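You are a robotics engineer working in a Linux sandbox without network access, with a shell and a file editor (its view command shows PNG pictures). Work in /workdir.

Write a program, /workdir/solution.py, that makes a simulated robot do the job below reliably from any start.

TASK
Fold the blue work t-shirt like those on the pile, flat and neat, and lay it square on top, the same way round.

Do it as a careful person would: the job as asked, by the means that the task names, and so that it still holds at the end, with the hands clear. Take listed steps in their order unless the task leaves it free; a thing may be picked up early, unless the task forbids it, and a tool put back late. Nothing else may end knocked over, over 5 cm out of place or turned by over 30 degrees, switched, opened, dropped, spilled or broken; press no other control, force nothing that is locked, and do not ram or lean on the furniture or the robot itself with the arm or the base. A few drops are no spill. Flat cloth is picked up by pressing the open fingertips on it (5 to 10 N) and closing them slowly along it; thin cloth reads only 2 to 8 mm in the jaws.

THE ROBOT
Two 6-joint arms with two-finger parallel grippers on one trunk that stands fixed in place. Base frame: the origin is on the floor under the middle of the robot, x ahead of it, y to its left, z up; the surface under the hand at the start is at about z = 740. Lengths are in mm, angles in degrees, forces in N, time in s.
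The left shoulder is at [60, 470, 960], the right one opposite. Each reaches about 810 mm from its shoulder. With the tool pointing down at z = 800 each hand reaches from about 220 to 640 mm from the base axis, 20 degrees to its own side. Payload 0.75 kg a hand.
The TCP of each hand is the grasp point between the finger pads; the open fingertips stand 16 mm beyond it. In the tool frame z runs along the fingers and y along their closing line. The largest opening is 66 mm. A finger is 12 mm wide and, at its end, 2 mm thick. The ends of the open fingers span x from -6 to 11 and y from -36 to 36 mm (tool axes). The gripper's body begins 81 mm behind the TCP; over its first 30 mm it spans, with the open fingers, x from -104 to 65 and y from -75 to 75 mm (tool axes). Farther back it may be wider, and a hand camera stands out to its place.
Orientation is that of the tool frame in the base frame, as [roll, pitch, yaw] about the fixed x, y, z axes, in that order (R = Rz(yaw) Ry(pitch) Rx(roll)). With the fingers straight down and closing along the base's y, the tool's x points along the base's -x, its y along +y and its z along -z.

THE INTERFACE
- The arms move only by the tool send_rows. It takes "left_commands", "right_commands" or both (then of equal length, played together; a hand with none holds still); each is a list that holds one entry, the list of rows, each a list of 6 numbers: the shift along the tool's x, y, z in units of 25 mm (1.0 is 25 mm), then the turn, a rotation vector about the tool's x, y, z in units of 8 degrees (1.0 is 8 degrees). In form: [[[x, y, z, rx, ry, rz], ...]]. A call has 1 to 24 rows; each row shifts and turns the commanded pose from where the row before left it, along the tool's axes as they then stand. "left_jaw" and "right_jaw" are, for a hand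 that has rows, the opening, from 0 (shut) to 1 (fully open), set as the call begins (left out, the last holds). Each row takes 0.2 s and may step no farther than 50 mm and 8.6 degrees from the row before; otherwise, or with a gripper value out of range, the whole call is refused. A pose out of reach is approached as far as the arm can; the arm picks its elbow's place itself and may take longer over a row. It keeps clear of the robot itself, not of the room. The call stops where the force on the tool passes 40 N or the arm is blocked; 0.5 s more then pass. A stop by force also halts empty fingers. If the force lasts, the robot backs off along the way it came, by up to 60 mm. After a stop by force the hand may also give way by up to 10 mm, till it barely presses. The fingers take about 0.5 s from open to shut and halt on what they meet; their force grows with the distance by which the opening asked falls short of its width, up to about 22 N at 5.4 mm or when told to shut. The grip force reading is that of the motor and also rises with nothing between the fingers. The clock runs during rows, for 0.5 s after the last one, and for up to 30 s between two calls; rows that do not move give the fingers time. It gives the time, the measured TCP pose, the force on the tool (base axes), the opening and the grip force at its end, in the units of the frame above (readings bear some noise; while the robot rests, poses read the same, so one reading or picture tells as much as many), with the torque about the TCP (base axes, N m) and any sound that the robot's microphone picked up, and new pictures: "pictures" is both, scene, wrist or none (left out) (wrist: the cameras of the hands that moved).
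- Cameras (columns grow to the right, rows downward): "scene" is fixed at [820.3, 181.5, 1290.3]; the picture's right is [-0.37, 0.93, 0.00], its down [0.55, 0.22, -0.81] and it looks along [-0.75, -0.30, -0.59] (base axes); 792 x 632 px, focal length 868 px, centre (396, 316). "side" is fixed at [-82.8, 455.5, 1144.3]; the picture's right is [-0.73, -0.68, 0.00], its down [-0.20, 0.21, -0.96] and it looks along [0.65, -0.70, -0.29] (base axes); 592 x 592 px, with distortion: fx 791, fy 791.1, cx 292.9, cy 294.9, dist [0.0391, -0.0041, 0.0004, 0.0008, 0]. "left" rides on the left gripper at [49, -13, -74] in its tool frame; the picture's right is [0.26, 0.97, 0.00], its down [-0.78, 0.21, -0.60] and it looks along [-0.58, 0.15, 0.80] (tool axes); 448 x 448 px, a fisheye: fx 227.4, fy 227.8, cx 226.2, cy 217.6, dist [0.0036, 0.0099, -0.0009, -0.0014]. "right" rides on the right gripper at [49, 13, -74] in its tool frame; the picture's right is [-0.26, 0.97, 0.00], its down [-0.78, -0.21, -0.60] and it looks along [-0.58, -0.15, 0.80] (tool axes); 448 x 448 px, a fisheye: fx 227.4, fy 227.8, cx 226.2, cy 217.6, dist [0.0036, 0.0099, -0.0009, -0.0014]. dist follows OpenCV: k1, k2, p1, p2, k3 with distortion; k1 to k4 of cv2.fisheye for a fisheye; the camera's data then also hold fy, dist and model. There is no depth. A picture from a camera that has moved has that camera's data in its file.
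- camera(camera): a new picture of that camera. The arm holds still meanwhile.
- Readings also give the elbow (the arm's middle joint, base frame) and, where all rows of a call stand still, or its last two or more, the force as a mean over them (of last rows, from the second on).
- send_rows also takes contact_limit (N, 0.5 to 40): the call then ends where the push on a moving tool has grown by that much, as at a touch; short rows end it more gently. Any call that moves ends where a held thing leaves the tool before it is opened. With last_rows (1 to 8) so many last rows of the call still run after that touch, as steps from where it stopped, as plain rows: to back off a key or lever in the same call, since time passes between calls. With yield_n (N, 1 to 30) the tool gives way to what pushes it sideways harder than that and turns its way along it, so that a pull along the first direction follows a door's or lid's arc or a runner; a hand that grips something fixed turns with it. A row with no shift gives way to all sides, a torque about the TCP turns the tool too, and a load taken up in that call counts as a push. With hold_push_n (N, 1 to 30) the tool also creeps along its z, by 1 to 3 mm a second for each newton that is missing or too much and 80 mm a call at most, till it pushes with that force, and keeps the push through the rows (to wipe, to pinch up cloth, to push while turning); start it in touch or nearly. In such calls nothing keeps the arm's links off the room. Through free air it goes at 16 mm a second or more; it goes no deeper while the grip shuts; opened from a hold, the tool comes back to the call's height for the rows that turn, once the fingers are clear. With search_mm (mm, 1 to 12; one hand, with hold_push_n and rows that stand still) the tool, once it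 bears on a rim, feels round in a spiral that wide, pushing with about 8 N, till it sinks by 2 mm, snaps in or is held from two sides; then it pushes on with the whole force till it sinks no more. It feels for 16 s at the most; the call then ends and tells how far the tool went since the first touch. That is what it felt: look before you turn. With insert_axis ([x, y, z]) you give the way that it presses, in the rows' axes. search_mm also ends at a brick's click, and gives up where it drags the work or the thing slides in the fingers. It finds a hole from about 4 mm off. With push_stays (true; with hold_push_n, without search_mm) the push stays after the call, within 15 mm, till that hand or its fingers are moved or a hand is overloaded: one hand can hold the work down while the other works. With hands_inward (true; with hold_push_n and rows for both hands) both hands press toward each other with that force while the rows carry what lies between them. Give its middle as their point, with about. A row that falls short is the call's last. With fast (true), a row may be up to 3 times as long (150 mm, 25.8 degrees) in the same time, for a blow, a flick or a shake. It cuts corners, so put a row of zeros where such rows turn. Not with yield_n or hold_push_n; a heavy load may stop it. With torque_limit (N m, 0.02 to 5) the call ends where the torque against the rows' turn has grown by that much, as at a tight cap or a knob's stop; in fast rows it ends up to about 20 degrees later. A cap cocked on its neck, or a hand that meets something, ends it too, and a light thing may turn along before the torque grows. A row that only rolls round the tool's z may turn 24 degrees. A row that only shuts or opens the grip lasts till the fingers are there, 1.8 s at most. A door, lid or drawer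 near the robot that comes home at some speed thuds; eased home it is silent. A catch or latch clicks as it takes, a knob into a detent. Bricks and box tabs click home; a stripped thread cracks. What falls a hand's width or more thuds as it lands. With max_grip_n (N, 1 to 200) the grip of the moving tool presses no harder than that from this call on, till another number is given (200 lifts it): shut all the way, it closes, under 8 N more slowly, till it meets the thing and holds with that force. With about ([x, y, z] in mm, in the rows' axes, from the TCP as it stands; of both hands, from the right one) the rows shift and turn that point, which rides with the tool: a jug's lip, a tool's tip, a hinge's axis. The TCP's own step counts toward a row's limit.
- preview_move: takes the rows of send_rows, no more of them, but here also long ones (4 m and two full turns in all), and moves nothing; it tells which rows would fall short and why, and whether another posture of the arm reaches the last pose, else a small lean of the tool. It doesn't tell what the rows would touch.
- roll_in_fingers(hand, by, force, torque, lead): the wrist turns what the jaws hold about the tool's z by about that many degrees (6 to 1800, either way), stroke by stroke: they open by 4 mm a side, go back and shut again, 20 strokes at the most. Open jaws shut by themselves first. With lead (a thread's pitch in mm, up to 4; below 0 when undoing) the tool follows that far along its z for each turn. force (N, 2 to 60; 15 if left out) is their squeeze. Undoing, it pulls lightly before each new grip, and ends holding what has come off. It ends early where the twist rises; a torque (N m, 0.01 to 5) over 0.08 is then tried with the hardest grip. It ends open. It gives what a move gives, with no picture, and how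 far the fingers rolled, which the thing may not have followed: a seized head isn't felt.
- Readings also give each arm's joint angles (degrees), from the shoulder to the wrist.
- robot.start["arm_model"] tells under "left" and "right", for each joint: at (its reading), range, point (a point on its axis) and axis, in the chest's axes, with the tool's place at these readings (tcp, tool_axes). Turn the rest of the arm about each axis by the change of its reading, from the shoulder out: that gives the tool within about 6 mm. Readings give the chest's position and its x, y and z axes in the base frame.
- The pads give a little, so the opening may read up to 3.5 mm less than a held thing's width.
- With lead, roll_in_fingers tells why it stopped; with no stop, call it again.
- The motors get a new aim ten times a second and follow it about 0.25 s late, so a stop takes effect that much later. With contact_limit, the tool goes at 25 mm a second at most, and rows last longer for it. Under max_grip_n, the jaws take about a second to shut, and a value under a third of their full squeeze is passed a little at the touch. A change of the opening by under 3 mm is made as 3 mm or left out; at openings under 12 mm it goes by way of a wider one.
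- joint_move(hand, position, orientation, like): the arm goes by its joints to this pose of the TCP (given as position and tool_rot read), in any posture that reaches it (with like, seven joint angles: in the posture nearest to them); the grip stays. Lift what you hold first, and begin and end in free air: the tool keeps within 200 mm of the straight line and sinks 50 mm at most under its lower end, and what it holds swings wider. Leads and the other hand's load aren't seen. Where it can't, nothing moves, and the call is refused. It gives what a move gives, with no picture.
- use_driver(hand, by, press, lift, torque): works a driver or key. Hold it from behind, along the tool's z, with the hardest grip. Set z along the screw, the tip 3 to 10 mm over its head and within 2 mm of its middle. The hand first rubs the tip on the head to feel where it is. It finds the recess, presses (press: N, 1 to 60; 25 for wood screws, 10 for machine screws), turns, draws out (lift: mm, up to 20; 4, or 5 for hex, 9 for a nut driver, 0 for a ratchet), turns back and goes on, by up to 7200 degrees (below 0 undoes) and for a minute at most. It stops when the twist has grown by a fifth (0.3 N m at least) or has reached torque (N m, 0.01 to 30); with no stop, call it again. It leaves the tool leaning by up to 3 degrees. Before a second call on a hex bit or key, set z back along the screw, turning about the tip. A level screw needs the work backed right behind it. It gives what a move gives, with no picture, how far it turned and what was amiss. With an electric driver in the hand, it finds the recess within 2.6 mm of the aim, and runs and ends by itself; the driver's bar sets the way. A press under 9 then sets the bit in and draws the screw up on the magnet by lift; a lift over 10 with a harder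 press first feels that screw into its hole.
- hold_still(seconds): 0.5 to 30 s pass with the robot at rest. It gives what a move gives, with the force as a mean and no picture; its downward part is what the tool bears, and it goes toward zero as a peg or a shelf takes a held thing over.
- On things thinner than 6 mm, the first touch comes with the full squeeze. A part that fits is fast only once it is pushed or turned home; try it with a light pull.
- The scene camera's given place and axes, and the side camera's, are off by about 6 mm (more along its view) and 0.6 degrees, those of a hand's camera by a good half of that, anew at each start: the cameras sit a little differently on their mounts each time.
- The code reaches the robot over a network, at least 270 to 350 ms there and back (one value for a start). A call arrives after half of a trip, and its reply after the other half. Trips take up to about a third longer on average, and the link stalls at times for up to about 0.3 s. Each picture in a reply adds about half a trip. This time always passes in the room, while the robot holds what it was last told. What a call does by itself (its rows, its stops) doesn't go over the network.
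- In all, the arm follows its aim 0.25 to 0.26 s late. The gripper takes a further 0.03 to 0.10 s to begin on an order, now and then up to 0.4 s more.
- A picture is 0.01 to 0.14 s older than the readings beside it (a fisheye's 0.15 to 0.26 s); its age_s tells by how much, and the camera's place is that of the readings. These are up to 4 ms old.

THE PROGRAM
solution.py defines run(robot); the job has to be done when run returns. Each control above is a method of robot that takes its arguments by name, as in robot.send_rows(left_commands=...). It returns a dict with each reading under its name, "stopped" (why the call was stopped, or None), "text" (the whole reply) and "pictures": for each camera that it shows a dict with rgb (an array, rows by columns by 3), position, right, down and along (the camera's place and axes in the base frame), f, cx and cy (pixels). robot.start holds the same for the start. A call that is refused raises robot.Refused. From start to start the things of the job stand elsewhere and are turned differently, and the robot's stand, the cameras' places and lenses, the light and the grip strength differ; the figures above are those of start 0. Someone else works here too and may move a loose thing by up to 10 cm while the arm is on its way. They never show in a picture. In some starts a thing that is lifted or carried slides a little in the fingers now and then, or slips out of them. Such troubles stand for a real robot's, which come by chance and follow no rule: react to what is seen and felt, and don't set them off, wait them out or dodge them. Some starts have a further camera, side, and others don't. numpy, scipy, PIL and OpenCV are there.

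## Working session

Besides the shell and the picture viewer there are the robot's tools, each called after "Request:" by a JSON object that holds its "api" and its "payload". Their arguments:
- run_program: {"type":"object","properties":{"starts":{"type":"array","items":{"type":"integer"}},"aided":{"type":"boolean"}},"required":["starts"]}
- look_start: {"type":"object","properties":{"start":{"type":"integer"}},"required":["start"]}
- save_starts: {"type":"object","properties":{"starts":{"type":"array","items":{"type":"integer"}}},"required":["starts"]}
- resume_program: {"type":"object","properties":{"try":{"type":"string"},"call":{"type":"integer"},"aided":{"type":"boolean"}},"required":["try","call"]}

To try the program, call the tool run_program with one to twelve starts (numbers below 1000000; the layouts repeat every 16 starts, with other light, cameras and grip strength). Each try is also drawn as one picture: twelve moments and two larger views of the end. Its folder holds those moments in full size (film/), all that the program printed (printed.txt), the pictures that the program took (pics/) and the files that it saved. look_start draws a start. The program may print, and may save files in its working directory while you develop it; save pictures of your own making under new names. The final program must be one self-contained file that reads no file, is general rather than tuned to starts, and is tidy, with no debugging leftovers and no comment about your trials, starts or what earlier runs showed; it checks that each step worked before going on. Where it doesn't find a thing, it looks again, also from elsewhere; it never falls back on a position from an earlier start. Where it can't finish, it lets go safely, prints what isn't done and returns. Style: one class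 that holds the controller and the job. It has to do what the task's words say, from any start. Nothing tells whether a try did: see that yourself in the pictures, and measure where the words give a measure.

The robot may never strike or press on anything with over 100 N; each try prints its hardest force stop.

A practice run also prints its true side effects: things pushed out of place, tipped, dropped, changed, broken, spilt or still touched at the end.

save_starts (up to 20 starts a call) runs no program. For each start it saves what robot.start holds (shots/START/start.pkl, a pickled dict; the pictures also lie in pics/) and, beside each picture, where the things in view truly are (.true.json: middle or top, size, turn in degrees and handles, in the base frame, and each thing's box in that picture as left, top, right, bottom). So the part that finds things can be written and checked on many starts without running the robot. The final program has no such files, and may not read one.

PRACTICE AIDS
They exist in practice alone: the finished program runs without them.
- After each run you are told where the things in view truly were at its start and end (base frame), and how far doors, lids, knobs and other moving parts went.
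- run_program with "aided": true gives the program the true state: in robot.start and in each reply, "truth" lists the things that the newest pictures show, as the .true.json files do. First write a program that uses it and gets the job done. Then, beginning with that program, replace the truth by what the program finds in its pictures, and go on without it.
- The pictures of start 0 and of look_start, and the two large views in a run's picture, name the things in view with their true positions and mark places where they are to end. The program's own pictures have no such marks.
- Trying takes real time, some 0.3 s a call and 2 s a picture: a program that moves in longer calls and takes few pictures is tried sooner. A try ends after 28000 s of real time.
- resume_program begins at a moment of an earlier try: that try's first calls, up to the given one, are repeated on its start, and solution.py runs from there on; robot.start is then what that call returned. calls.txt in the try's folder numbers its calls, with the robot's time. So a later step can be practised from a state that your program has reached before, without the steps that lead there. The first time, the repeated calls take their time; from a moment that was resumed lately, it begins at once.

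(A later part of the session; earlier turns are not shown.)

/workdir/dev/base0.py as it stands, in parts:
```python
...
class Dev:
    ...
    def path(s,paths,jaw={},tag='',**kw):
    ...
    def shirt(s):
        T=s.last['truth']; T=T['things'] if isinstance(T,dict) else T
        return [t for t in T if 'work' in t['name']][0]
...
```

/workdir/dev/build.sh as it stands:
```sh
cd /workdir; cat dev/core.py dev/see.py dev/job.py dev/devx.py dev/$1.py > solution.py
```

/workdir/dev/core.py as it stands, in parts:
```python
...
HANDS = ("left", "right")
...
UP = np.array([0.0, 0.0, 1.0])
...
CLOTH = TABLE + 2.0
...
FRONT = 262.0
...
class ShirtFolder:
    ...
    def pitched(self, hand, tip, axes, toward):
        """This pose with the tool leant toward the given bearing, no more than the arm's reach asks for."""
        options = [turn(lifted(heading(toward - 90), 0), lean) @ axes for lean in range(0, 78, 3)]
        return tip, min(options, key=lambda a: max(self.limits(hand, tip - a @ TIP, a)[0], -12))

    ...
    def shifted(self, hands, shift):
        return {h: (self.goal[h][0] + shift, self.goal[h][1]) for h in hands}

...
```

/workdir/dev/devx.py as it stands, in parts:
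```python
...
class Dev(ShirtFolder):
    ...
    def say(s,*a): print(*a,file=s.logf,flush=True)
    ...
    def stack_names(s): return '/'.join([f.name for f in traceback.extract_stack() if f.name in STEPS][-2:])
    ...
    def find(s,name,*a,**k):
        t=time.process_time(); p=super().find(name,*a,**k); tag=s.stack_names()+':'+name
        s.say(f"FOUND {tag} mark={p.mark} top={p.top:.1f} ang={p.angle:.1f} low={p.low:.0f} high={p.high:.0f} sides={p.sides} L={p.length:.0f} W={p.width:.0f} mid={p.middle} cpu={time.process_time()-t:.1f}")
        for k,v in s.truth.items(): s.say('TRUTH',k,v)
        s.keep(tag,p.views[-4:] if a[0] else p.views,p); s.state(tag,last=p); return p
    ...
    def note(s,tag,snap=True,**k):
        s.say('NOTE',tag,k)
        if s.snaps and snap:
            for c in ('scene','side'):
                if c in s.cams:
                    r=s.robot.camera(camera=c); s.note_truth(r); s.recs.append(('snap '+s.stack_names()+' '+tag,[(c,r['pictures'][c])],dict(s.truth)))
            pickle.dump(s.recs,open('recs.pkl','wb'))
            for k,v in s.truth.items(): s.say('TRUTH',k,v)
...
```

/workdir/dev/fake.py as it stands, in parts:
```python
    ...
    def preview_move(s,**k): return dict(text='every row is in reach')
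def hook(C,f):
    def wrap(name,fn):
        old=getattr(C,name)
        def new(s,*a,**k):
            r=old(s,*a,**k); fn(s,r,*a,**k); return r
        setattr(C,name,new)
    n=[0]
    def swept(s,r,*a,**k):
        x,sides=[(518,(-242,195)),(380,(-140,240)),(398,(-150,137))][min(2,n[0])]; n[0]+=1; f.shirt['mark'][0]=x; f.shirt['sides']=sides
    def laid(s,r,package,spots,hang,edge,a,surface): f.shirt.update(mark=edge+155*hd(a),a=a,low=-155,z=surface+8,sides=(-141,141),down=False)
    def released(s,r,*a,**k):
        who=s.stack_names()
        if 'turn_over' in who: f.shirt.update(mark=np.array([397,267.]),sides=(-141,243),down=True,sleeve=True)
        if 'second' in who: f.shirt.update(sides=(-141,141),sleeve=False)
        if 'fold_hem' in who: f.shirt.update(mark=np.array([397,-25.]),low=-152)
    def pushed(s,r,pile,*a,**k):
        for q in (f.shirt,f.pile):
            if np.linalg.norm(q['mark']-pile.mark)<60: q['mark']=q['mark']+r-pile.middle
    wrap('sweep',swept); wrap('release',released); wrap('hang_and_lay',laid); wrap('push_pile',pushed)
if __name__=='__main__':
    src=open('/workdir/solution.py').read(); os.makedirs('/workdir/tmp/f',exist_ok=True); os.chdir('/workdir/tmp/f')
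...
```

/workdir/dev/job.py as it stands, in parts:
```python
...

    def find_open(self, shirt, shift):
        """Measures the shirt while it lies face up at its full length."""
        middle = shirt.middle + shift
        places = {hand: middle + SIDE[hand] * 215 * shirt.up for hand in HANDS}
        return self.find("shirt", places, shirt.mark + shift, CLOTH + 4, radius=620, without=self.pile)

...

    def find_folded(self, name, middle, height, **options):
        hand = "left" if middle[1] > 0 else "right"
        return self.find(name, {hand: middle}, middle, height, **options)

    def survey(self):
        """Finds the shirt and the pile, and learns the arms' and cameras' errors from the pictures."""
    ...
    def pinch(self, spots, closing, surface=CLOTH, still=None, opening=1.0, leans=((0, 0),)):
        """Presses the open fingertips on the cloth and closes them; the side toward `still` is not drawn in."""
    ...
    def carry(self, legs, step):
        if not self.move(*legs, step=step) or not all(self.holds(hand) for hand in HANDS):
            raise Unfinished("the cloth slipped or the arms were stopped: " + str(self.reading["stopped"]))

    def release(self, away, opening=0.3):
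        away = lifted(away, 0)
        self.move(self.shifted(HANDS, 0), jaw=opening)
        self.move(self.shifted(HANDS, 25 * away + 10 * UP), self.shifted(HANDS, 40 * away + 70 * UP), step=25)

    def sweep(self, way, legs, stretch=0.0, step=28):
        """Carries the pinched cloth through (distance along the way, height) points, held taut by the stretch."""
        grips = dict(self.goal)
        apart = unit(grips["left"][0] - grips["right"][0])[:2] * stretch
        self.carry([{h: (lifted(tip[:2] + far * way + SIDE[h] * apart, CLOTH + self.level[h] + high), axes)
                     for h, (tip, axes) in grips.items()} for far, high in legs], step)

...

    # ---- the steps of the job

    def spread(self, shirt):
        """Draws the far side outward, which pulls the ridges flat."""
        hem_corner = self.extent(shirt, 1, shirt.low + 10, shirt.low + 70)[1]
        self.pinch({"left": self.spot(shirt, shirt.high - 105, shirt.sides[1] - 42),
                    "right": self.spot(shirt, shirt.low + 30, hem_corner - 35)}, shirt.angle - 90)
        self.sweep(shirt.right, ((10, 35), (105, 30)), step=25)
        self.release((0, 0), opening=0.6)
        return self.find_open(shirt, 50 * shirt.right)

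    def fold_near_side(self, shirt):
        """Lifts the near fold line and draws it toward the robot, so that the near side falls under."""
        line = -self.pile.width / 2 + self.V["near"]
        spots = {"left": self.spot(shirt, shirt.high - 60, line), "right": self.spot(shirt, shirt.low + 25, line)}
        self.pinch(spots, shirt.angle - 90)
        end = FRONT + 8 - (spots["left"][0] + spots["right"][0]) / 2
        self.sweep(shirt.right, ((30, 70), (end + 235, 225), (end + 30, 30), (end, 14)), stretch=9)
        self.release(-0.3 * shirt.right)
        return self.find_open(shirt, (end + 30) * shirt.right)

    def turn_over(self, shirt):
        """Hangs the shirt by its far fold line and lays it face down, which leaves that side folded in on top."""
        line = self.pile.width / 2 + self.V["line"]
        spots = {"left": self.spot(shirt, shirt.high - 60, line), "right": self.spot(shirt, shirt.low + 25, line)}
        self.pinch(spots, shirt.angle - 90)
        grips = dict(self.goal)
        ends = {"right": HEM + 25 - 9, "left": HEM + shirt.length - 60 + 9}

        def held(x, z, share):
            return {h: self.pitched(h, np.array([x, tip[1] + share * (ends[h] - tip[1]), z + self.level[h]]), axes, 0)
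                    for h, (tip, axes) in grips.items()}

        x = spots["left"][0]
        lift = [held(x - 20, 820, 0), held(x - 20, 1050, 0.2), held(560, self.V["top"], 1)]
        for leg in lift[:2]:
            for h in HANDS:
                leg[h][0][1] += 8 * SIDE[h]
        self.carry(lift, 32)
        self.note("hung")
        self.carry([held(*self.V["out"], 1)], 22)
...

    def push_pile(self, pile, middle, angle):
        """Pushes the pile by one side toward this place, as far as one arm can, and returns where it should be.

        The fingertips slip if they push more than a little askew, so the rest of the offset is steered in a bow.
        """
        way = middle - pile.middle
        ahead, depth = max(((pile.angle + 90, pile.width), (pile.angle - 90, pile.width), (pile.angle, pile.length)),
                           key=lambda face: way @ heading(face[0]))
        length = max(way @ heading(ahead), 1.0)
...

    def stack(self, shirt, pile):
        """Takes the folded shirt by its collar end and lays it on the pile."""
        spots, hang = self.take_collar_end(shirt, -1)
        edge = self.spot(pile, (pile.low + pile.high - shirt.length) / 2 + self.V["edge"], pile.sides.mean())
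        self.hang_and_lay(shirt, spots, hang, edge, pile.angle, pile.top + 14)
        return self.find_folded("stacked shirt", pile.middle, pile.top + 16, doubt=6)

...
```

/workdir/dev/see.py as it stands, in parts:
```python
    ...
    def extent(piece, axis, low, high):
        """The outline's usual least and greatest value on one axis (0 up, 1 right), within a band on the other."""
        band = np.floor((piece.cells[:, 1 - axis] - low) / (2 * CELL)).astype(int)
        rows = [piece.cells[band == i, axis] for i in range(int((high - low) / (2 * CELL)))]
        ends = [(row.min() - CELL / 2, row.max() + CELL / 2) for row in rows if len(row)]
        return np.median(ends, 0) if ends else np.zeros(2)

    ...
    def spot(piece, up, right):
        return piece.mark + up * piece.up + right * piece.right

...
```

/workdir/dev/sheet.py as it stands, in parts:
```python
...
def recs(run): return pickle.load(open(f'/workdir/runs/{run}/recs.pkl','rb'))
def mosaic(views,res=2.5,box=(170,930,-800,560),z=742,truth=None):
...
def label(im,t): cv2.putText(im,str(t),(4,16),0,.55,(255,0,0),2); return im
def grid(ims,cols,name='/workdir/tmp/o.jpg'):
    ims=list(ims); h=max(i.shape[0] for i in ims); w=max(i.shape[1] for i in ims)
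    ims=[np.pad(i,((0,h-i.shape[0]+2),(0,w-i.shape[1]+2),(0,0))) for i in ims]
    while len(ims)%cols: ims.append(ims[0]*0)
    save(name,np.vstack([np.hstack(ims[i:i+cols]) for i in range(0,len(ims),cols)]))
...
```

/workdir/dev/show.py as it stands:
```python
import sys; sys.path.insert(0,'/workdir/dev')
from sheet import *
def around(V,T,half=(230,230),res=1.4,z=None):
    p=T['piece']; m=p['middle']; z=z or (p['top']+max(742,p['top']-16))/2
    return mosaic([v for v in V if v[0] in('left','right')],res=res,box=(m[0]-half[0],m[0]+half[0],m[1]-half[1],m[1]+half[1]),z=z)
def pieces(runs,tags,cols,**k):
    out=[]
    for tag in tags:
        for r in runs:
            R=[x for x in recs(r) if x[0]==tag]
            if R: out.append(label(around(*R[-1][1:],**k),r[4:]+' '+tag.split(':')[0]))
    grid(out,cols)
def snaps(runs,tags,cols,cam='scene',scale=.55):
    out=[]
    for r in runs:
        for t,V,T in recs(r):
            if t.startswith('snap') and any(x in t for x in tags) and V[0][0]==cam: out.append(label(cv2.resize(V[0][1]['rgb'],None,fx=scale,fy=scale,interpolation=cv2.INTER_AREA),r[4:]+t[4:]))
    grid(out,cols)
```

```bash
cd /workdir; python3 -c "
import sys; sys.path.insert(0,'dev')
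from show import *
out=[]
for tag in ('turn_over:turned shirt','fold_second_side:turned shirt','fold_hem:turned shirt'):
  for r in ('014_start4','014_start8','014_start13','014_start12'):
    R=[x for x in recs(r) if x[0]==tag]
    if R: out.append(label(mosaic([v for v in R[-1][1] if v[0] in ('left','right')],res=1.9,box=(190,760,-270,540),z=746),r[4:]+' '+tag[:12]))
    else: out.append(out[0]*0)
grid(out,4)
"; for s in 4 8 13 12; do grep -a "FOUND\|TEXT" runs/014_start$s/log.txt | tail -n +4 | cut -c1-200; echo; done
```

```text
FOUND fold_near_side:shirt mark=[385.5 121.2] top=746.6 ang=91.0 low=-476 high=207 sides=[-137.   236.3] L=683 W=373 mid=[437.5 -12.3] cpu=0.5
FOUND turn_over:turned shirt mark=[400.4 129.4] top=746.0 ang=89.8 low=-343 high=332 sides=[-148.9  226.5] L=676 W=375 mid=[439.2 123.9] cpu=0.5
FOUND fold_second_side:turned shirt mark=[400.4 129.4] top=748.0 ang=90.2 low=-338 high=335 sides=[-146.9  140.8] L=673 W=288 mid=[397.3 128. ] cpu=0.4

FOUND fold_near_side:shirt mark=[382.5 172.5] top=745.9 ang=90.0 low=-476 high=207 sides=[-136.2  236.3] L=683 W=372 mid=[432.5  37.9] cpu=0.5
FOUND turn_over:turned shirt mark=[401.3 129.6] top=746.0 ang=90.8 low=-342 high=341 sides=[-152.1  226.9] L=683 W=379 mid=[438.7 129.7] cpu=0.5
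FOUND fold_second_side:turned shirt mark=[401.3 129.6] top=748.0 ang=90.8 low=-342 high=338 sides=[-149.1  138.6] L=680 W=288 mid=[396.1 127.7] cpu=0.4
FOUND fold_hem:turned shirt mark=[395.7 -18.1] top=754.0 ang=82.8 low=-113 high=262 sides=[-161.9  166.9] L=375 W=329 mid=[407.4  55.4] cpu=0.5
   TEXT right hand out of reach, approached as far as the arm can: row 3 (row 3: the arm would meet the robot's body; short by 8.0 mm and 0.0 degrees)
   TEXT right hand out of reach, approached as far as the arm can: row 1 (row 1: the arm would meet the robot's body; short by 4.0 mm and 0.0 degrees)
   TEXT right hand out of reach, approached as far as the arm can: row 1 (row 1: the arm would meet the robot's body; short by 4.0 mm and 0.0 degrees)
FOUND set_aside:folded shirt mark=[406.2 116. ] top=756.2 ang=-2.8 low=-131 high=182 sides=[-220.   154.9] L=313 W=375 mid=[433.2 147.2] cpu=0.4

FOUND fold_near_side:shirt mark=[378.7 215.1] top=747.3 ang=91.0 low=-474 high=206 sides=[-134.9  236.8] L=680 W=372 mid=[432.  82.] cpu=0.6
FOUND turn_over:turned shirt mark=[401.2 127.9] top=746.0 ang=90.4 low=-334 high=342 sides=[-149.9  227.1] L=676 W=377 mid=[439.8 132.4] cpu=0.5
FOUND fold_second_side:turned shirt mark=[401.2 127.9] top=748.0 ang=89.2 low=-333 high=345 sides=[-148.4  167.6] L=677 W=316 mid=[410.9 133.9] cpu=0.5
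FOUND fold_hem:turned shirt mark=[402.  -11.3] top=754.0 ang=87.0 low=-126 high=199 sides=[-173.   213.7] L=325 W=387 mid=[424.3  23.8] cpu=0.4

FOUND fold_near_side:shirt mark=[375.5 170.2] top=745.1 ang=91.0 low=-483 high=206 sides=[-132.3  239.2] L=689 W=371 mid=[431.4  32.7] cpu=0.6
FOUND turn_over:turned shirt mark=[401.5 132.3] top=746.0 ang=90.2 low=-343 high=345 sides=[-157.1  228.9] L=688 W=386 mid=[437.4 133. ] cpu=0.5
FOUND fold_second_side:turned shirt mark=[401.5 132.3] top=748.0 ang=90.6 low=-341 high=342 sides=[-155.4  133.2] L=683 W=289 mid=[390.3 132.3] cpu=0.4
```

View /workdir/tmp/o.jpg

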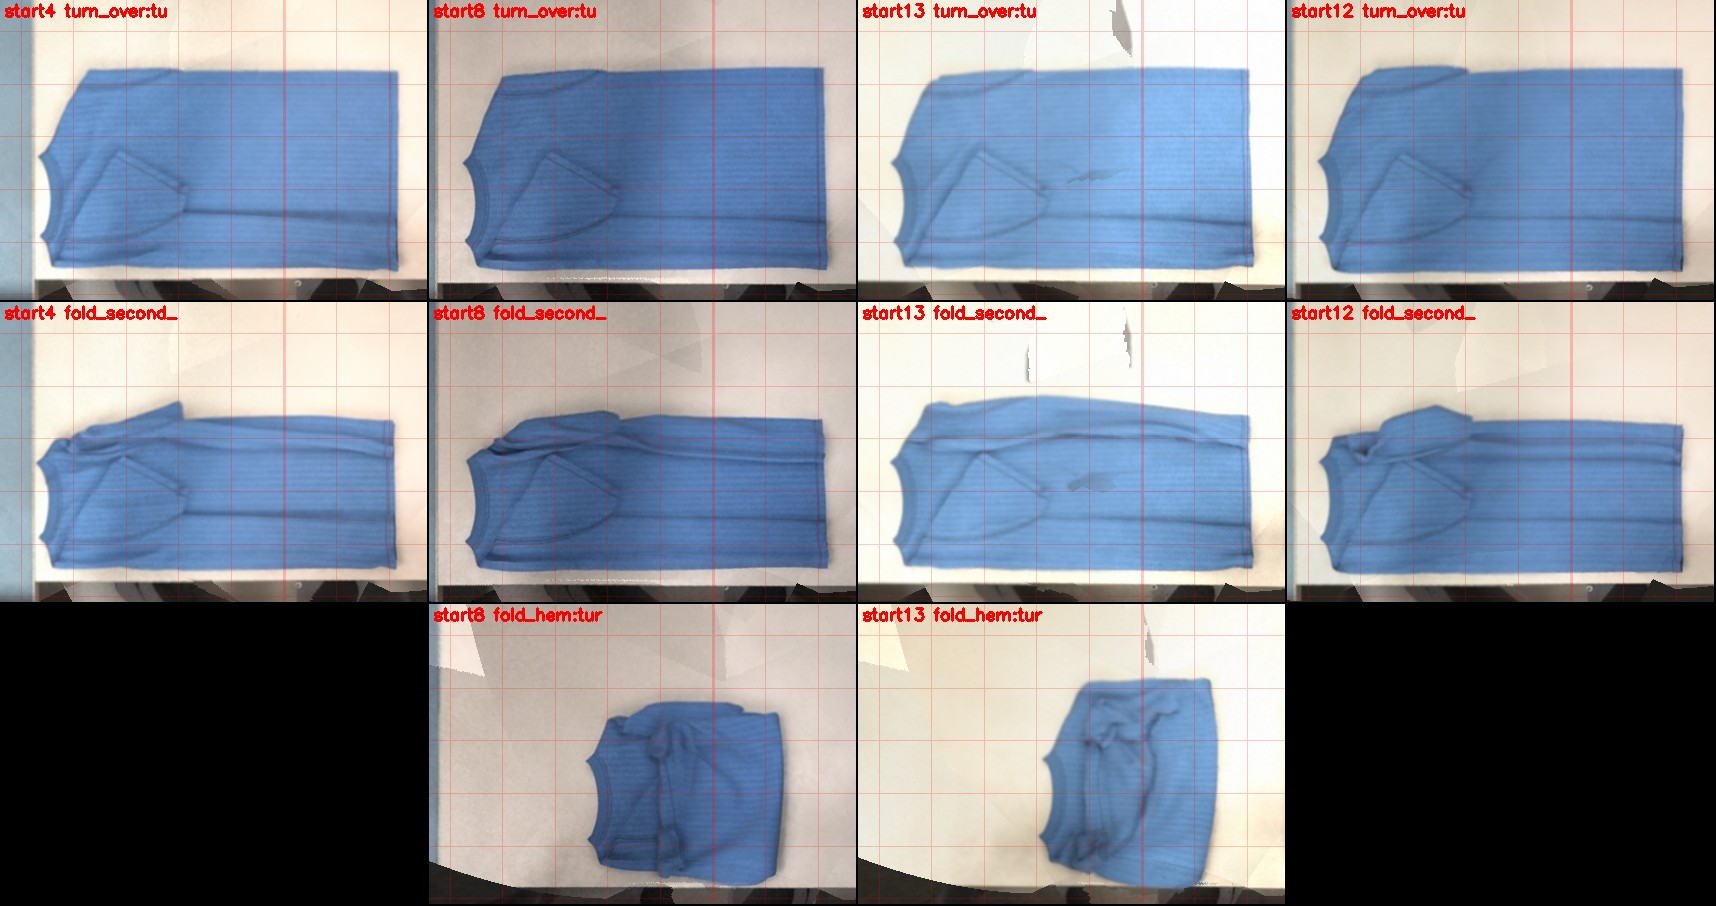

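```bash
cd /workdir; python3 -c "
import sys; sys.path.insert(0,'dev')
from show import *
snaps(['014_start8','014_start13'],['turn_over','second','fold_hem'],6,'side',.5)
import shutil; shutil.copy('tmp/o.jpg','tmp/o2.jpg')
snaps(['014_start8','014_start13'],['second','fold_hem'],3,'scene',.6)
"; grep -a "fold_second_side\|fold_hem" runs/014_start8/log.txt | grep -av "STATE\|look" | cut -c1-175 | awk 'NR<0 || /^fold_second_side  |^fold_hem  |release/' 
```

```text
fold_second_side         #60 t=125.3 l tip=[494.5 382.  749.4] err=[-0.5 -3.3 -6.7] lean=1 F=[ 8.1 -1.9 -3.1] w=3.2 g=23.0 q=[ 36.  96.  -0.  50. -81.] 
fold_second_side         #60 t=125.3 r tip=[ 485.  -187.7  754.2] err=[ 2.4  2.8 -6. ] lean=22 F=[ 7.9  3.2 -3.3] w=4.0 g=22.9 q=[ 40.  90.  27.  40. -79.] 
fold_second_side/release #63 t=132.2 l tip=[493.6 382.  749.2] err=[-1.5 -3.3 -6.9] lean=1 F=[ 6.  -1.8 -2. ] w=19.2 g=0.0 q=[ 36.  96.  -0.  49. -81.] 
fold_second_side/release #63 t=132.2 r tip=[ 484.  -187.3  754.2] err=[ 1.4  3.2 -6. ] lean=22 F=[ 5.2  1.9 -3. ] w=20.0 g=0.1 q=[ 40.  91.  28.  40. -79.] 
fold_second_side/release #64 t=133.8 l tip=[471.  384.6 818.2] err=[-0.  -0.4 -7.8] lean=0 F=[ 7.3 -1.6 -3.2] w=19.2 g=0.0 q=[ 24. 101.  -0.  56. -80.] 
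fold_second_side/release #64 t=133.8 r tip=[ 461.6 -187.7  823.1] err=[ 3.   3.1 -7.2] lean=22 F=[ 6.   3.1 -3.7] w=20.0 g=0.1 q=[ 29.  96.  24.  45. -74.] 
fold_hem                 #74 t=159.7 l tip=[ 285.1 -201.9 1104.6] err=[  5.   -3.2 -25.4] lean=60 F=[  3.8 -11.1   0.8] w=8.0 g=2.1 q=[ 38.  41. -14.  44.  15.] 
fold_hem                 #74 t=159.7 r tip=[ 517.7 -185.  1119.7] err=[  1.6   2.5 -14.5] lean=23 F=[ 2.4  2.  -1.9] w=2.4 g=18.7 q=[ 26.  42. -11.  90.  32.] 
fold_hem                 #77 t=164.3 l tip=[280.  -41.6 876.6] err=[  2.1   2.1 -13.5] lean=39 F=[ 2.8 -7.9 -2.2] w=5.6 g=21.6 q=[ 23. 100. -14.  20.  14.] 
fold_hem                 #77 t=164.3 r tip=[514.5 -30.8 896.3] err=[0.5 1.7 2.1] lean=21 F=[ -8.7 -10.3  -0.9] w=2.4 g=19.0 q=[ 52.  39. -14.  73.  48.] 
fold_hem                 #78 t=165.3 l tip=[280.  -41.6 876.7] err=[  2.1   2.1 -13.4] lean=39 F=[ 3.3 -8.5 -2.9] w=5.6 g=22.1 q=[ 23. 100. -14.  20.  14.] 
fold_hem                 #78 t=165.3 r tip=[514.6 -30.7 896.3] err=[0.6 1.8 2.1] lean=21 F=[-7.5 -7.9 -1.7] w=2.4 g=19.3 q=[ 52.  39. -14.  73.  48.] 
fold_hem                 #79 t=168.4 l tip=[280.   79.9 767. ] err=[ 3.9 -6.4  4.9] lean=25 F=[ 0.4 -1.6  3.8] w=5.6 g=22.4 q=[ 25. 118.   6.  12. -12.] 
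fold_hem                 #79 t=168.4 r tip=[518.8 100.3 774.3] err=[6.7 2.9 8. ] lean=48 F=[-0.2  1.   2.8] w=2.4 g=18.6 q=[ 68.  41. -38.  30.  85.] 
fold_hem/release         #82 t=170.5 l tip=[279.7  81.1 765. ] err=[ 3.6 -5.2  3. ] lean=25 F=[-0.6  0.6  2.5] w=19.6 g=0.2 q=[ 25. 118.   5.  12. -11.] 
fold_hem/release         #82 t=170.5 r tip=[517.9 101.2 772. ] err=[5.7 3.7 5.8] lean=48 F=[-0.2  0.1  1.2] w=19.2 g=0.0 q=[ 68.  42. -39.  29.  86.] 
fold_hem/release         #83 t=172.2 l tip=[279.8  78.8 826.2] err=[ 3.6  0.5 -5.8] lean=31 F=[ 3.  -6.4 -2.9] w=19.6 g=0.0 q=[ 15. 122.   7.  12. -12.] 
fold_hem/release         #83 t=172.2 r tip=[511.8  91.2 818.5] err=[ -0.5   1.7 -17.7] lean=42 F=[ 6.3 10.1 -3.6] w=19.2 g=0.1 q=[ 64.  38. -27.  42.  72.] 
```

View /workdir/tmp/o2.jpg

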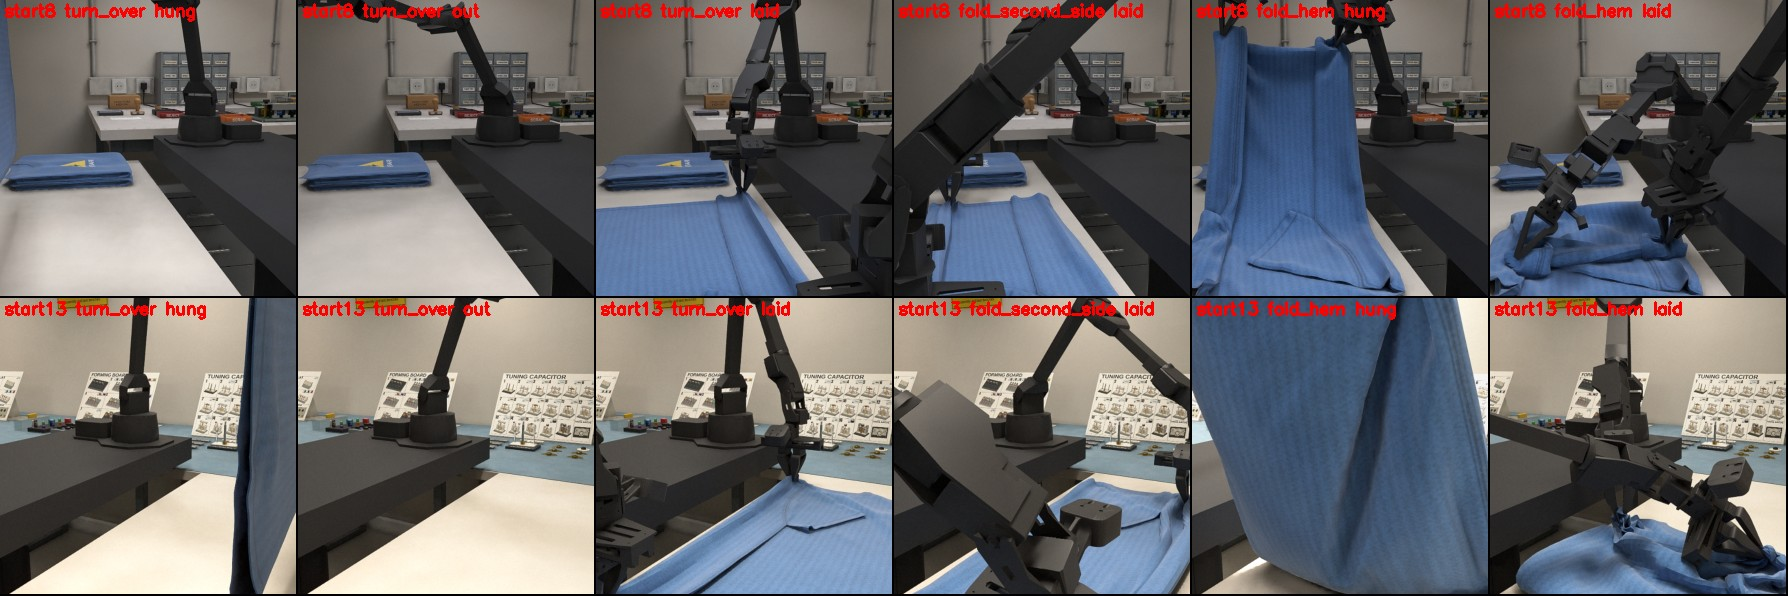

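View /workdir/tmp/o.jpg

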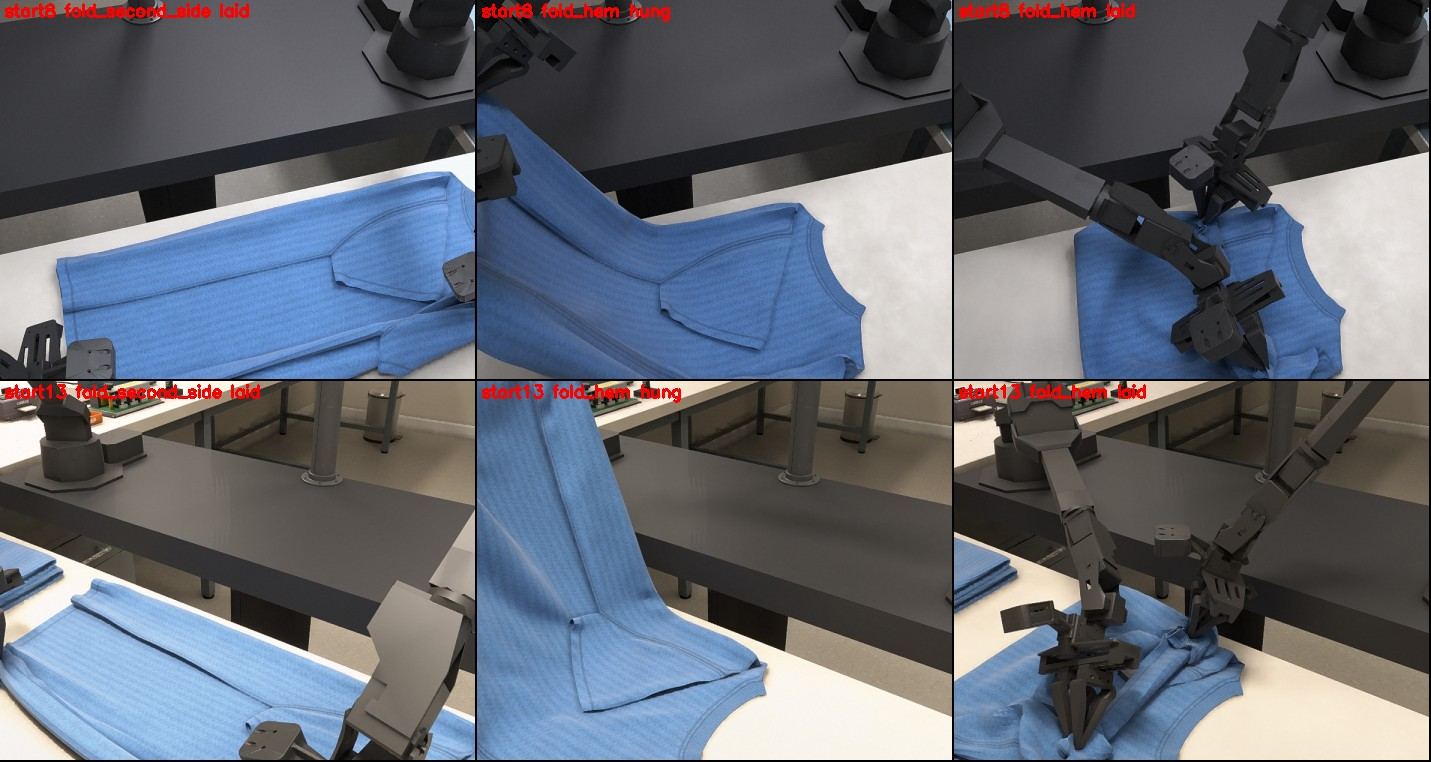

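```bash
cd /workdir; cp dev/job.py dev/job_classic.py
python3 - <<'E'
s=open('dev/job.py').read()
a=s.index("    def find_open"); b=s.index("    def find_folded")
s=s[:a]+s[b:]
a=s.index("    def sweep("); b=s.index("    def push_pile")
s=s[:a]+'''    # ---- the steps of the job

    def find_halved(self, middle):
        return self.find("halved shirt", {"left": middle + [0, 130], "right": middle - [0, 130]}, middle, CLOTH + 8,
                         radius=480, without=self.pile)

    def fold_across(self, shirt):
        """Hangs the shirt by its waist and lays it down with the hem half under the collar half."""
        line = self.pile.low - self.V["fold"]
        seam = self.extent(shirt, 1, line - 40, line + 40)[0]
        spots = {"right": self.spot(shirt, line, seam + self.V["near_in"]), "left": self.spot(shirt, line, self.V["far_at"])}
        self.pinch(spots, shirt.angle, leans=((self.V["lean"], 0),))
        grips = dict(self.goal)
        span = np.linalg.norm(spots["left"] - spots["right"]) + self.V["slack"]
        hang, start = shirt.high - line - 22, spots["right"][1]

        def held(y, high):
            near, far = np.array([FRONT, y, CLOTH + high]), np.array([FRONT + span, y, CLOTH + high])
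            return {"right": self.pitched("right", near, grips["right"][1], 90), "left": (far, grips["left"][1])}

        top = self.V["top"]
        self.carry([self.shifted(HANDS, 40 * UP), held(start + 25, 110), held(top - 70, hang + 20), held(top, hang + 28)], 30)
        self.note("hung")
        self.carry([held(top - 15, hang - 15), held(top - hang + 25, 45), held(top - hang - self.V["drag"], 16)], 24)
        self.note("laid")
        self.release((0, -0.3))
        return self.find_halved(np.array([FRONT + 170, top - hang + 150]))

    def take_side(self, shirt, line):
        """Pinches both halves on a line along the shirt, at the cross fold and at the shoulder."""
        low = self.extent(shirt, 0, line - 10, line + 40)[0]
        spots = {"left": self.spot(shirt, shirt.high - self.V["shoulder"], line), "right": self.spot(shirt, low + 25, line)}
        self.pinch(spots, shirt.angle - 90, CLOTH + 3, leans=((self.V["side_lean"], 0),))
        return spots

    def fold_sides(self, shirt, line, edge, low, surface):
        """Hangs the halved shirt by its near fold line and lays it down so that both sides end underneath."""
        spots = self.take_side(shirt, line)
        grips = dict(self.goal)
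        span = np.linalg.norm(spots["left"] - spots["right"]) + self.V["taut"]
        width, x, start = self.pile.width, spots["right"][0], spots["right"][1]

        def held(x, y, high):
            return {h: self.pitched(h, np.array([x, y + span * (h == "left"), surface + self.level[h] + high]), axes, 0)
                    for h, (_, axes) in grips.items()}

        y, far, turn_at = low + 25, edge + width + self.V["dx"], width - 25 + self.V["dz"]
        self.carry([held(x + 20, start, 70), held(x + 60, start, 400), held(far - 215, y, turn_at + 265)], 32)
        self.note("hung")
        self.carry([held(far - 205, y, turn_at + 205), held(far, y, turn_at)], 22)
        self.note("turning")
        self.carry([held(edge + 55, y, 42), held(edge + 25, y, 18)], 22)
        self.note("laid")
        self.release((-0.3, 0))
        return self.find_folded("folded shirt", np.array([edge + width / 2, low + 180]), surface + 14, without=self.pile)

'''+s[b:]
a=s.index("    def stack(")
s=s[:a]
open('dev/job.py','w').write(s)
s=open('dev/devx.py').read()
a=s.index("STEPS=(")
s=s[:a]+'''STEPS=('survey','fold_across','fold_sides','park','push_pile','slide_pile','finish','pinch','release','look')
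BASE=dict(touch=6,plean=18,pstep=16,fold=3,near_in=38,far_at=20,lean=20,slack=42,top=250,drag=5,shoulder=75,side_lean=20,taut=10,dx=0,dz=0)
'''
open('dev/devx.py','w').write(s)
s=open('dev/fake.py').read()
a=s.index("def hook"); b=s.index("if __name__")
s=s[:a]+'''def hook(C,f):
    def wrap(name,fn):
        old=getattr(C,name)
        def new(s,*a,**k):
            r=old(s,*a,**k); fn(s,r,*a,**k); return r
        setattr(C,name,new)
    def released(s,r,*a,**k):
        who=s.stack_names(); p=s.goal['right'][0]
        if 'fold_across' in who: f.shirt.update(mark=np.array([p[0]+205,p[1]+135]),low=-155,sides=(-243,200),z=748)
        if 'park' in who: f.shirt['mark'][1]=p[1]+130
        if 'fold_sides' in who: f.shirt.update(mark=np.array([p[0]+128,p[1]+130]),sides=(-141,141),z=p[2]-70)
    wrap('release',released)
'''+s[b:]
open('dev/fake.py','w').write(s)
E
cat > dev/e9.py <<'E'
def run(robot):
    d=Dev(robot); d.V=dict(BASE)
    d.V.update({4:dict(),8:dict(far_at=30,near_in=55,dx=15),13:dict(far_at=110,near_in=70,slack=72,dz=15),5:dict(far_at=-5,near_in=33)}.get(d.lay,{})); d.say('V',d.V)
    try:
        h=d.fold_across(d.survey())
        p=d.fold_sides(h,-d.pile.width/2+5,240,-150,CLOTH)
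    except Unfinished as e: print('NOT DONE',e)
E
sh dev/build.sh e9; python3 dev/fake.py 5; grep -a "^fold_across  \|^fold_sides  \|FOUND\|pinch" tmp/f/log.txt | sed 's/ F=.*//' | awk '!/pinch/ || NR%8<2' | cut -c1-170
```

```text
NOT DONE the shirt lies out of reach
calls 7 clock 19
FOUND survey:pile mark=[ 490.5 -625.2] top=774.6 ang=0.6 low=-157 high=212 sides=[-143.9  145.6] L=369 W=289 mid=[ 518.2 -625.7] cpu=1.1
FOUND survey:shirt mark=[447.   20.8] top=742.0 ang=90.4 low=-480 high=206 sides=[-206.8  183.2] L=685 W=390 mid=[ 436.1 -116.2] cpu=0.6
```

```bash
cd /workdir; sed -i 's/5:dict(far_at=-5,near_in=33)/7:dict(far_at=10,near_in=33,dx=-15)/' dev/e9.py; sh dev/build.sh e9; python3 dev/fake.py 7; grep -a "^fold_across  \|^fold_sides  \|FOUND\|pinch" tmp/f/log.txt | sed 's/ F=.*//' | awk '!/pinch/ || NR%8<2' | cut -c1-170;  python3 dev/fake.py 4 8 13
```

```text
calls 28 clock 74
FOUND survey:pile mark=[ 455.3 -584.1] top=773.7 ang=1.6 low=-157 high=211 sides=[-144.1  145.4] L=368 W=289 mid=[ 482.2 -584. ] cpu=0.9
FOUND survey:shirt mark=[447.2  71.1] top=742.0 ang=89.6 low=-480 high=205 sides=[-204.8  185.1] L=685 W=390 mid=[436.4 -66.1] cpu=0.6
fold_across/pinch        #11 t=24.9 l tip=[456.1 -89.2 742.8] err=[-0. -0.  0.] lean=34
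fold_across/pinch        #12 t=26.2 r tip=[274.3 -87.9 738. ] err=[-0. -0.  0.] lean=0
fold_across              #13 t=31.0 l tip=[ 485.8  250.  1113.7] err=[ 0. -0.  0.] lean=34
fold_across              #13 t=31.0 r tip=[ 262.   250.  1113.7] err=[-0. -0.  0.] lean=77
fold_across              #15 t=36.2 r tip=[262.  -98.7 758. ] err=[-0. -0.  0.] lean=0
fold_across              #15 t=36.2 l tip=[485.8 -98.7 758. ] err=[-0. -0.  0.] lean=39
FOUND fold_across:halved shirt mark=[467.1  24.4] top=749.0 ang=90.6 low=-156 high=206 sides=[-243.4  201.7] L=361 W=445 mid=[446.   49.3] cpu=0.5
fold_sides/pinch         #22 t=47.9 l tip=[326.  153.8 823.9] err=[-0. -0.  0.] lean=20
fold_sides/pinch         #22 t=47.9 r tip=[ 328.7 -106.4  821. ] err=[-0. -0.  0.] lean=0
fold_sides               #26 t=56.5 l tip=[ 299.5  145.3 1267.5] err=[0. 0. 0.] lean=33
fold_sides               #26 t=56.5 r tip=[ 299.5 -125.  1267.5] err=[ 0. -0.  0.] lean=51
fold_sides               #28 t=61.0 l tip=[ 514.5  145.2 1002.5] err=[ 0. -0.  0.] lean=20
fold_sides               #28 t=61.0 r tip=[ 514.5 -125.  1002.5] err=[-0.  0. -0.] lean=21
fold_sides               #30 t=65.2 l tip=[265.  145.3 756. ] err=[-0.  0.  0.] lean=20
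fold_sides               #30 t=65.2 r tip=[ 265. -125.  756.] err=[-0. -0.  0.] lean=0
FOUND fold_sides:folded shirt mark=[381.2   4.9] top=756.0 ang=89.4 low=-159 high=208 sides=[-142.6  144.9] L=367 W=288 mid=[382.7  29.5] cpu=0.4
calls 28 clock 73
calls 28 clock 73
calls 28 clock 74
```

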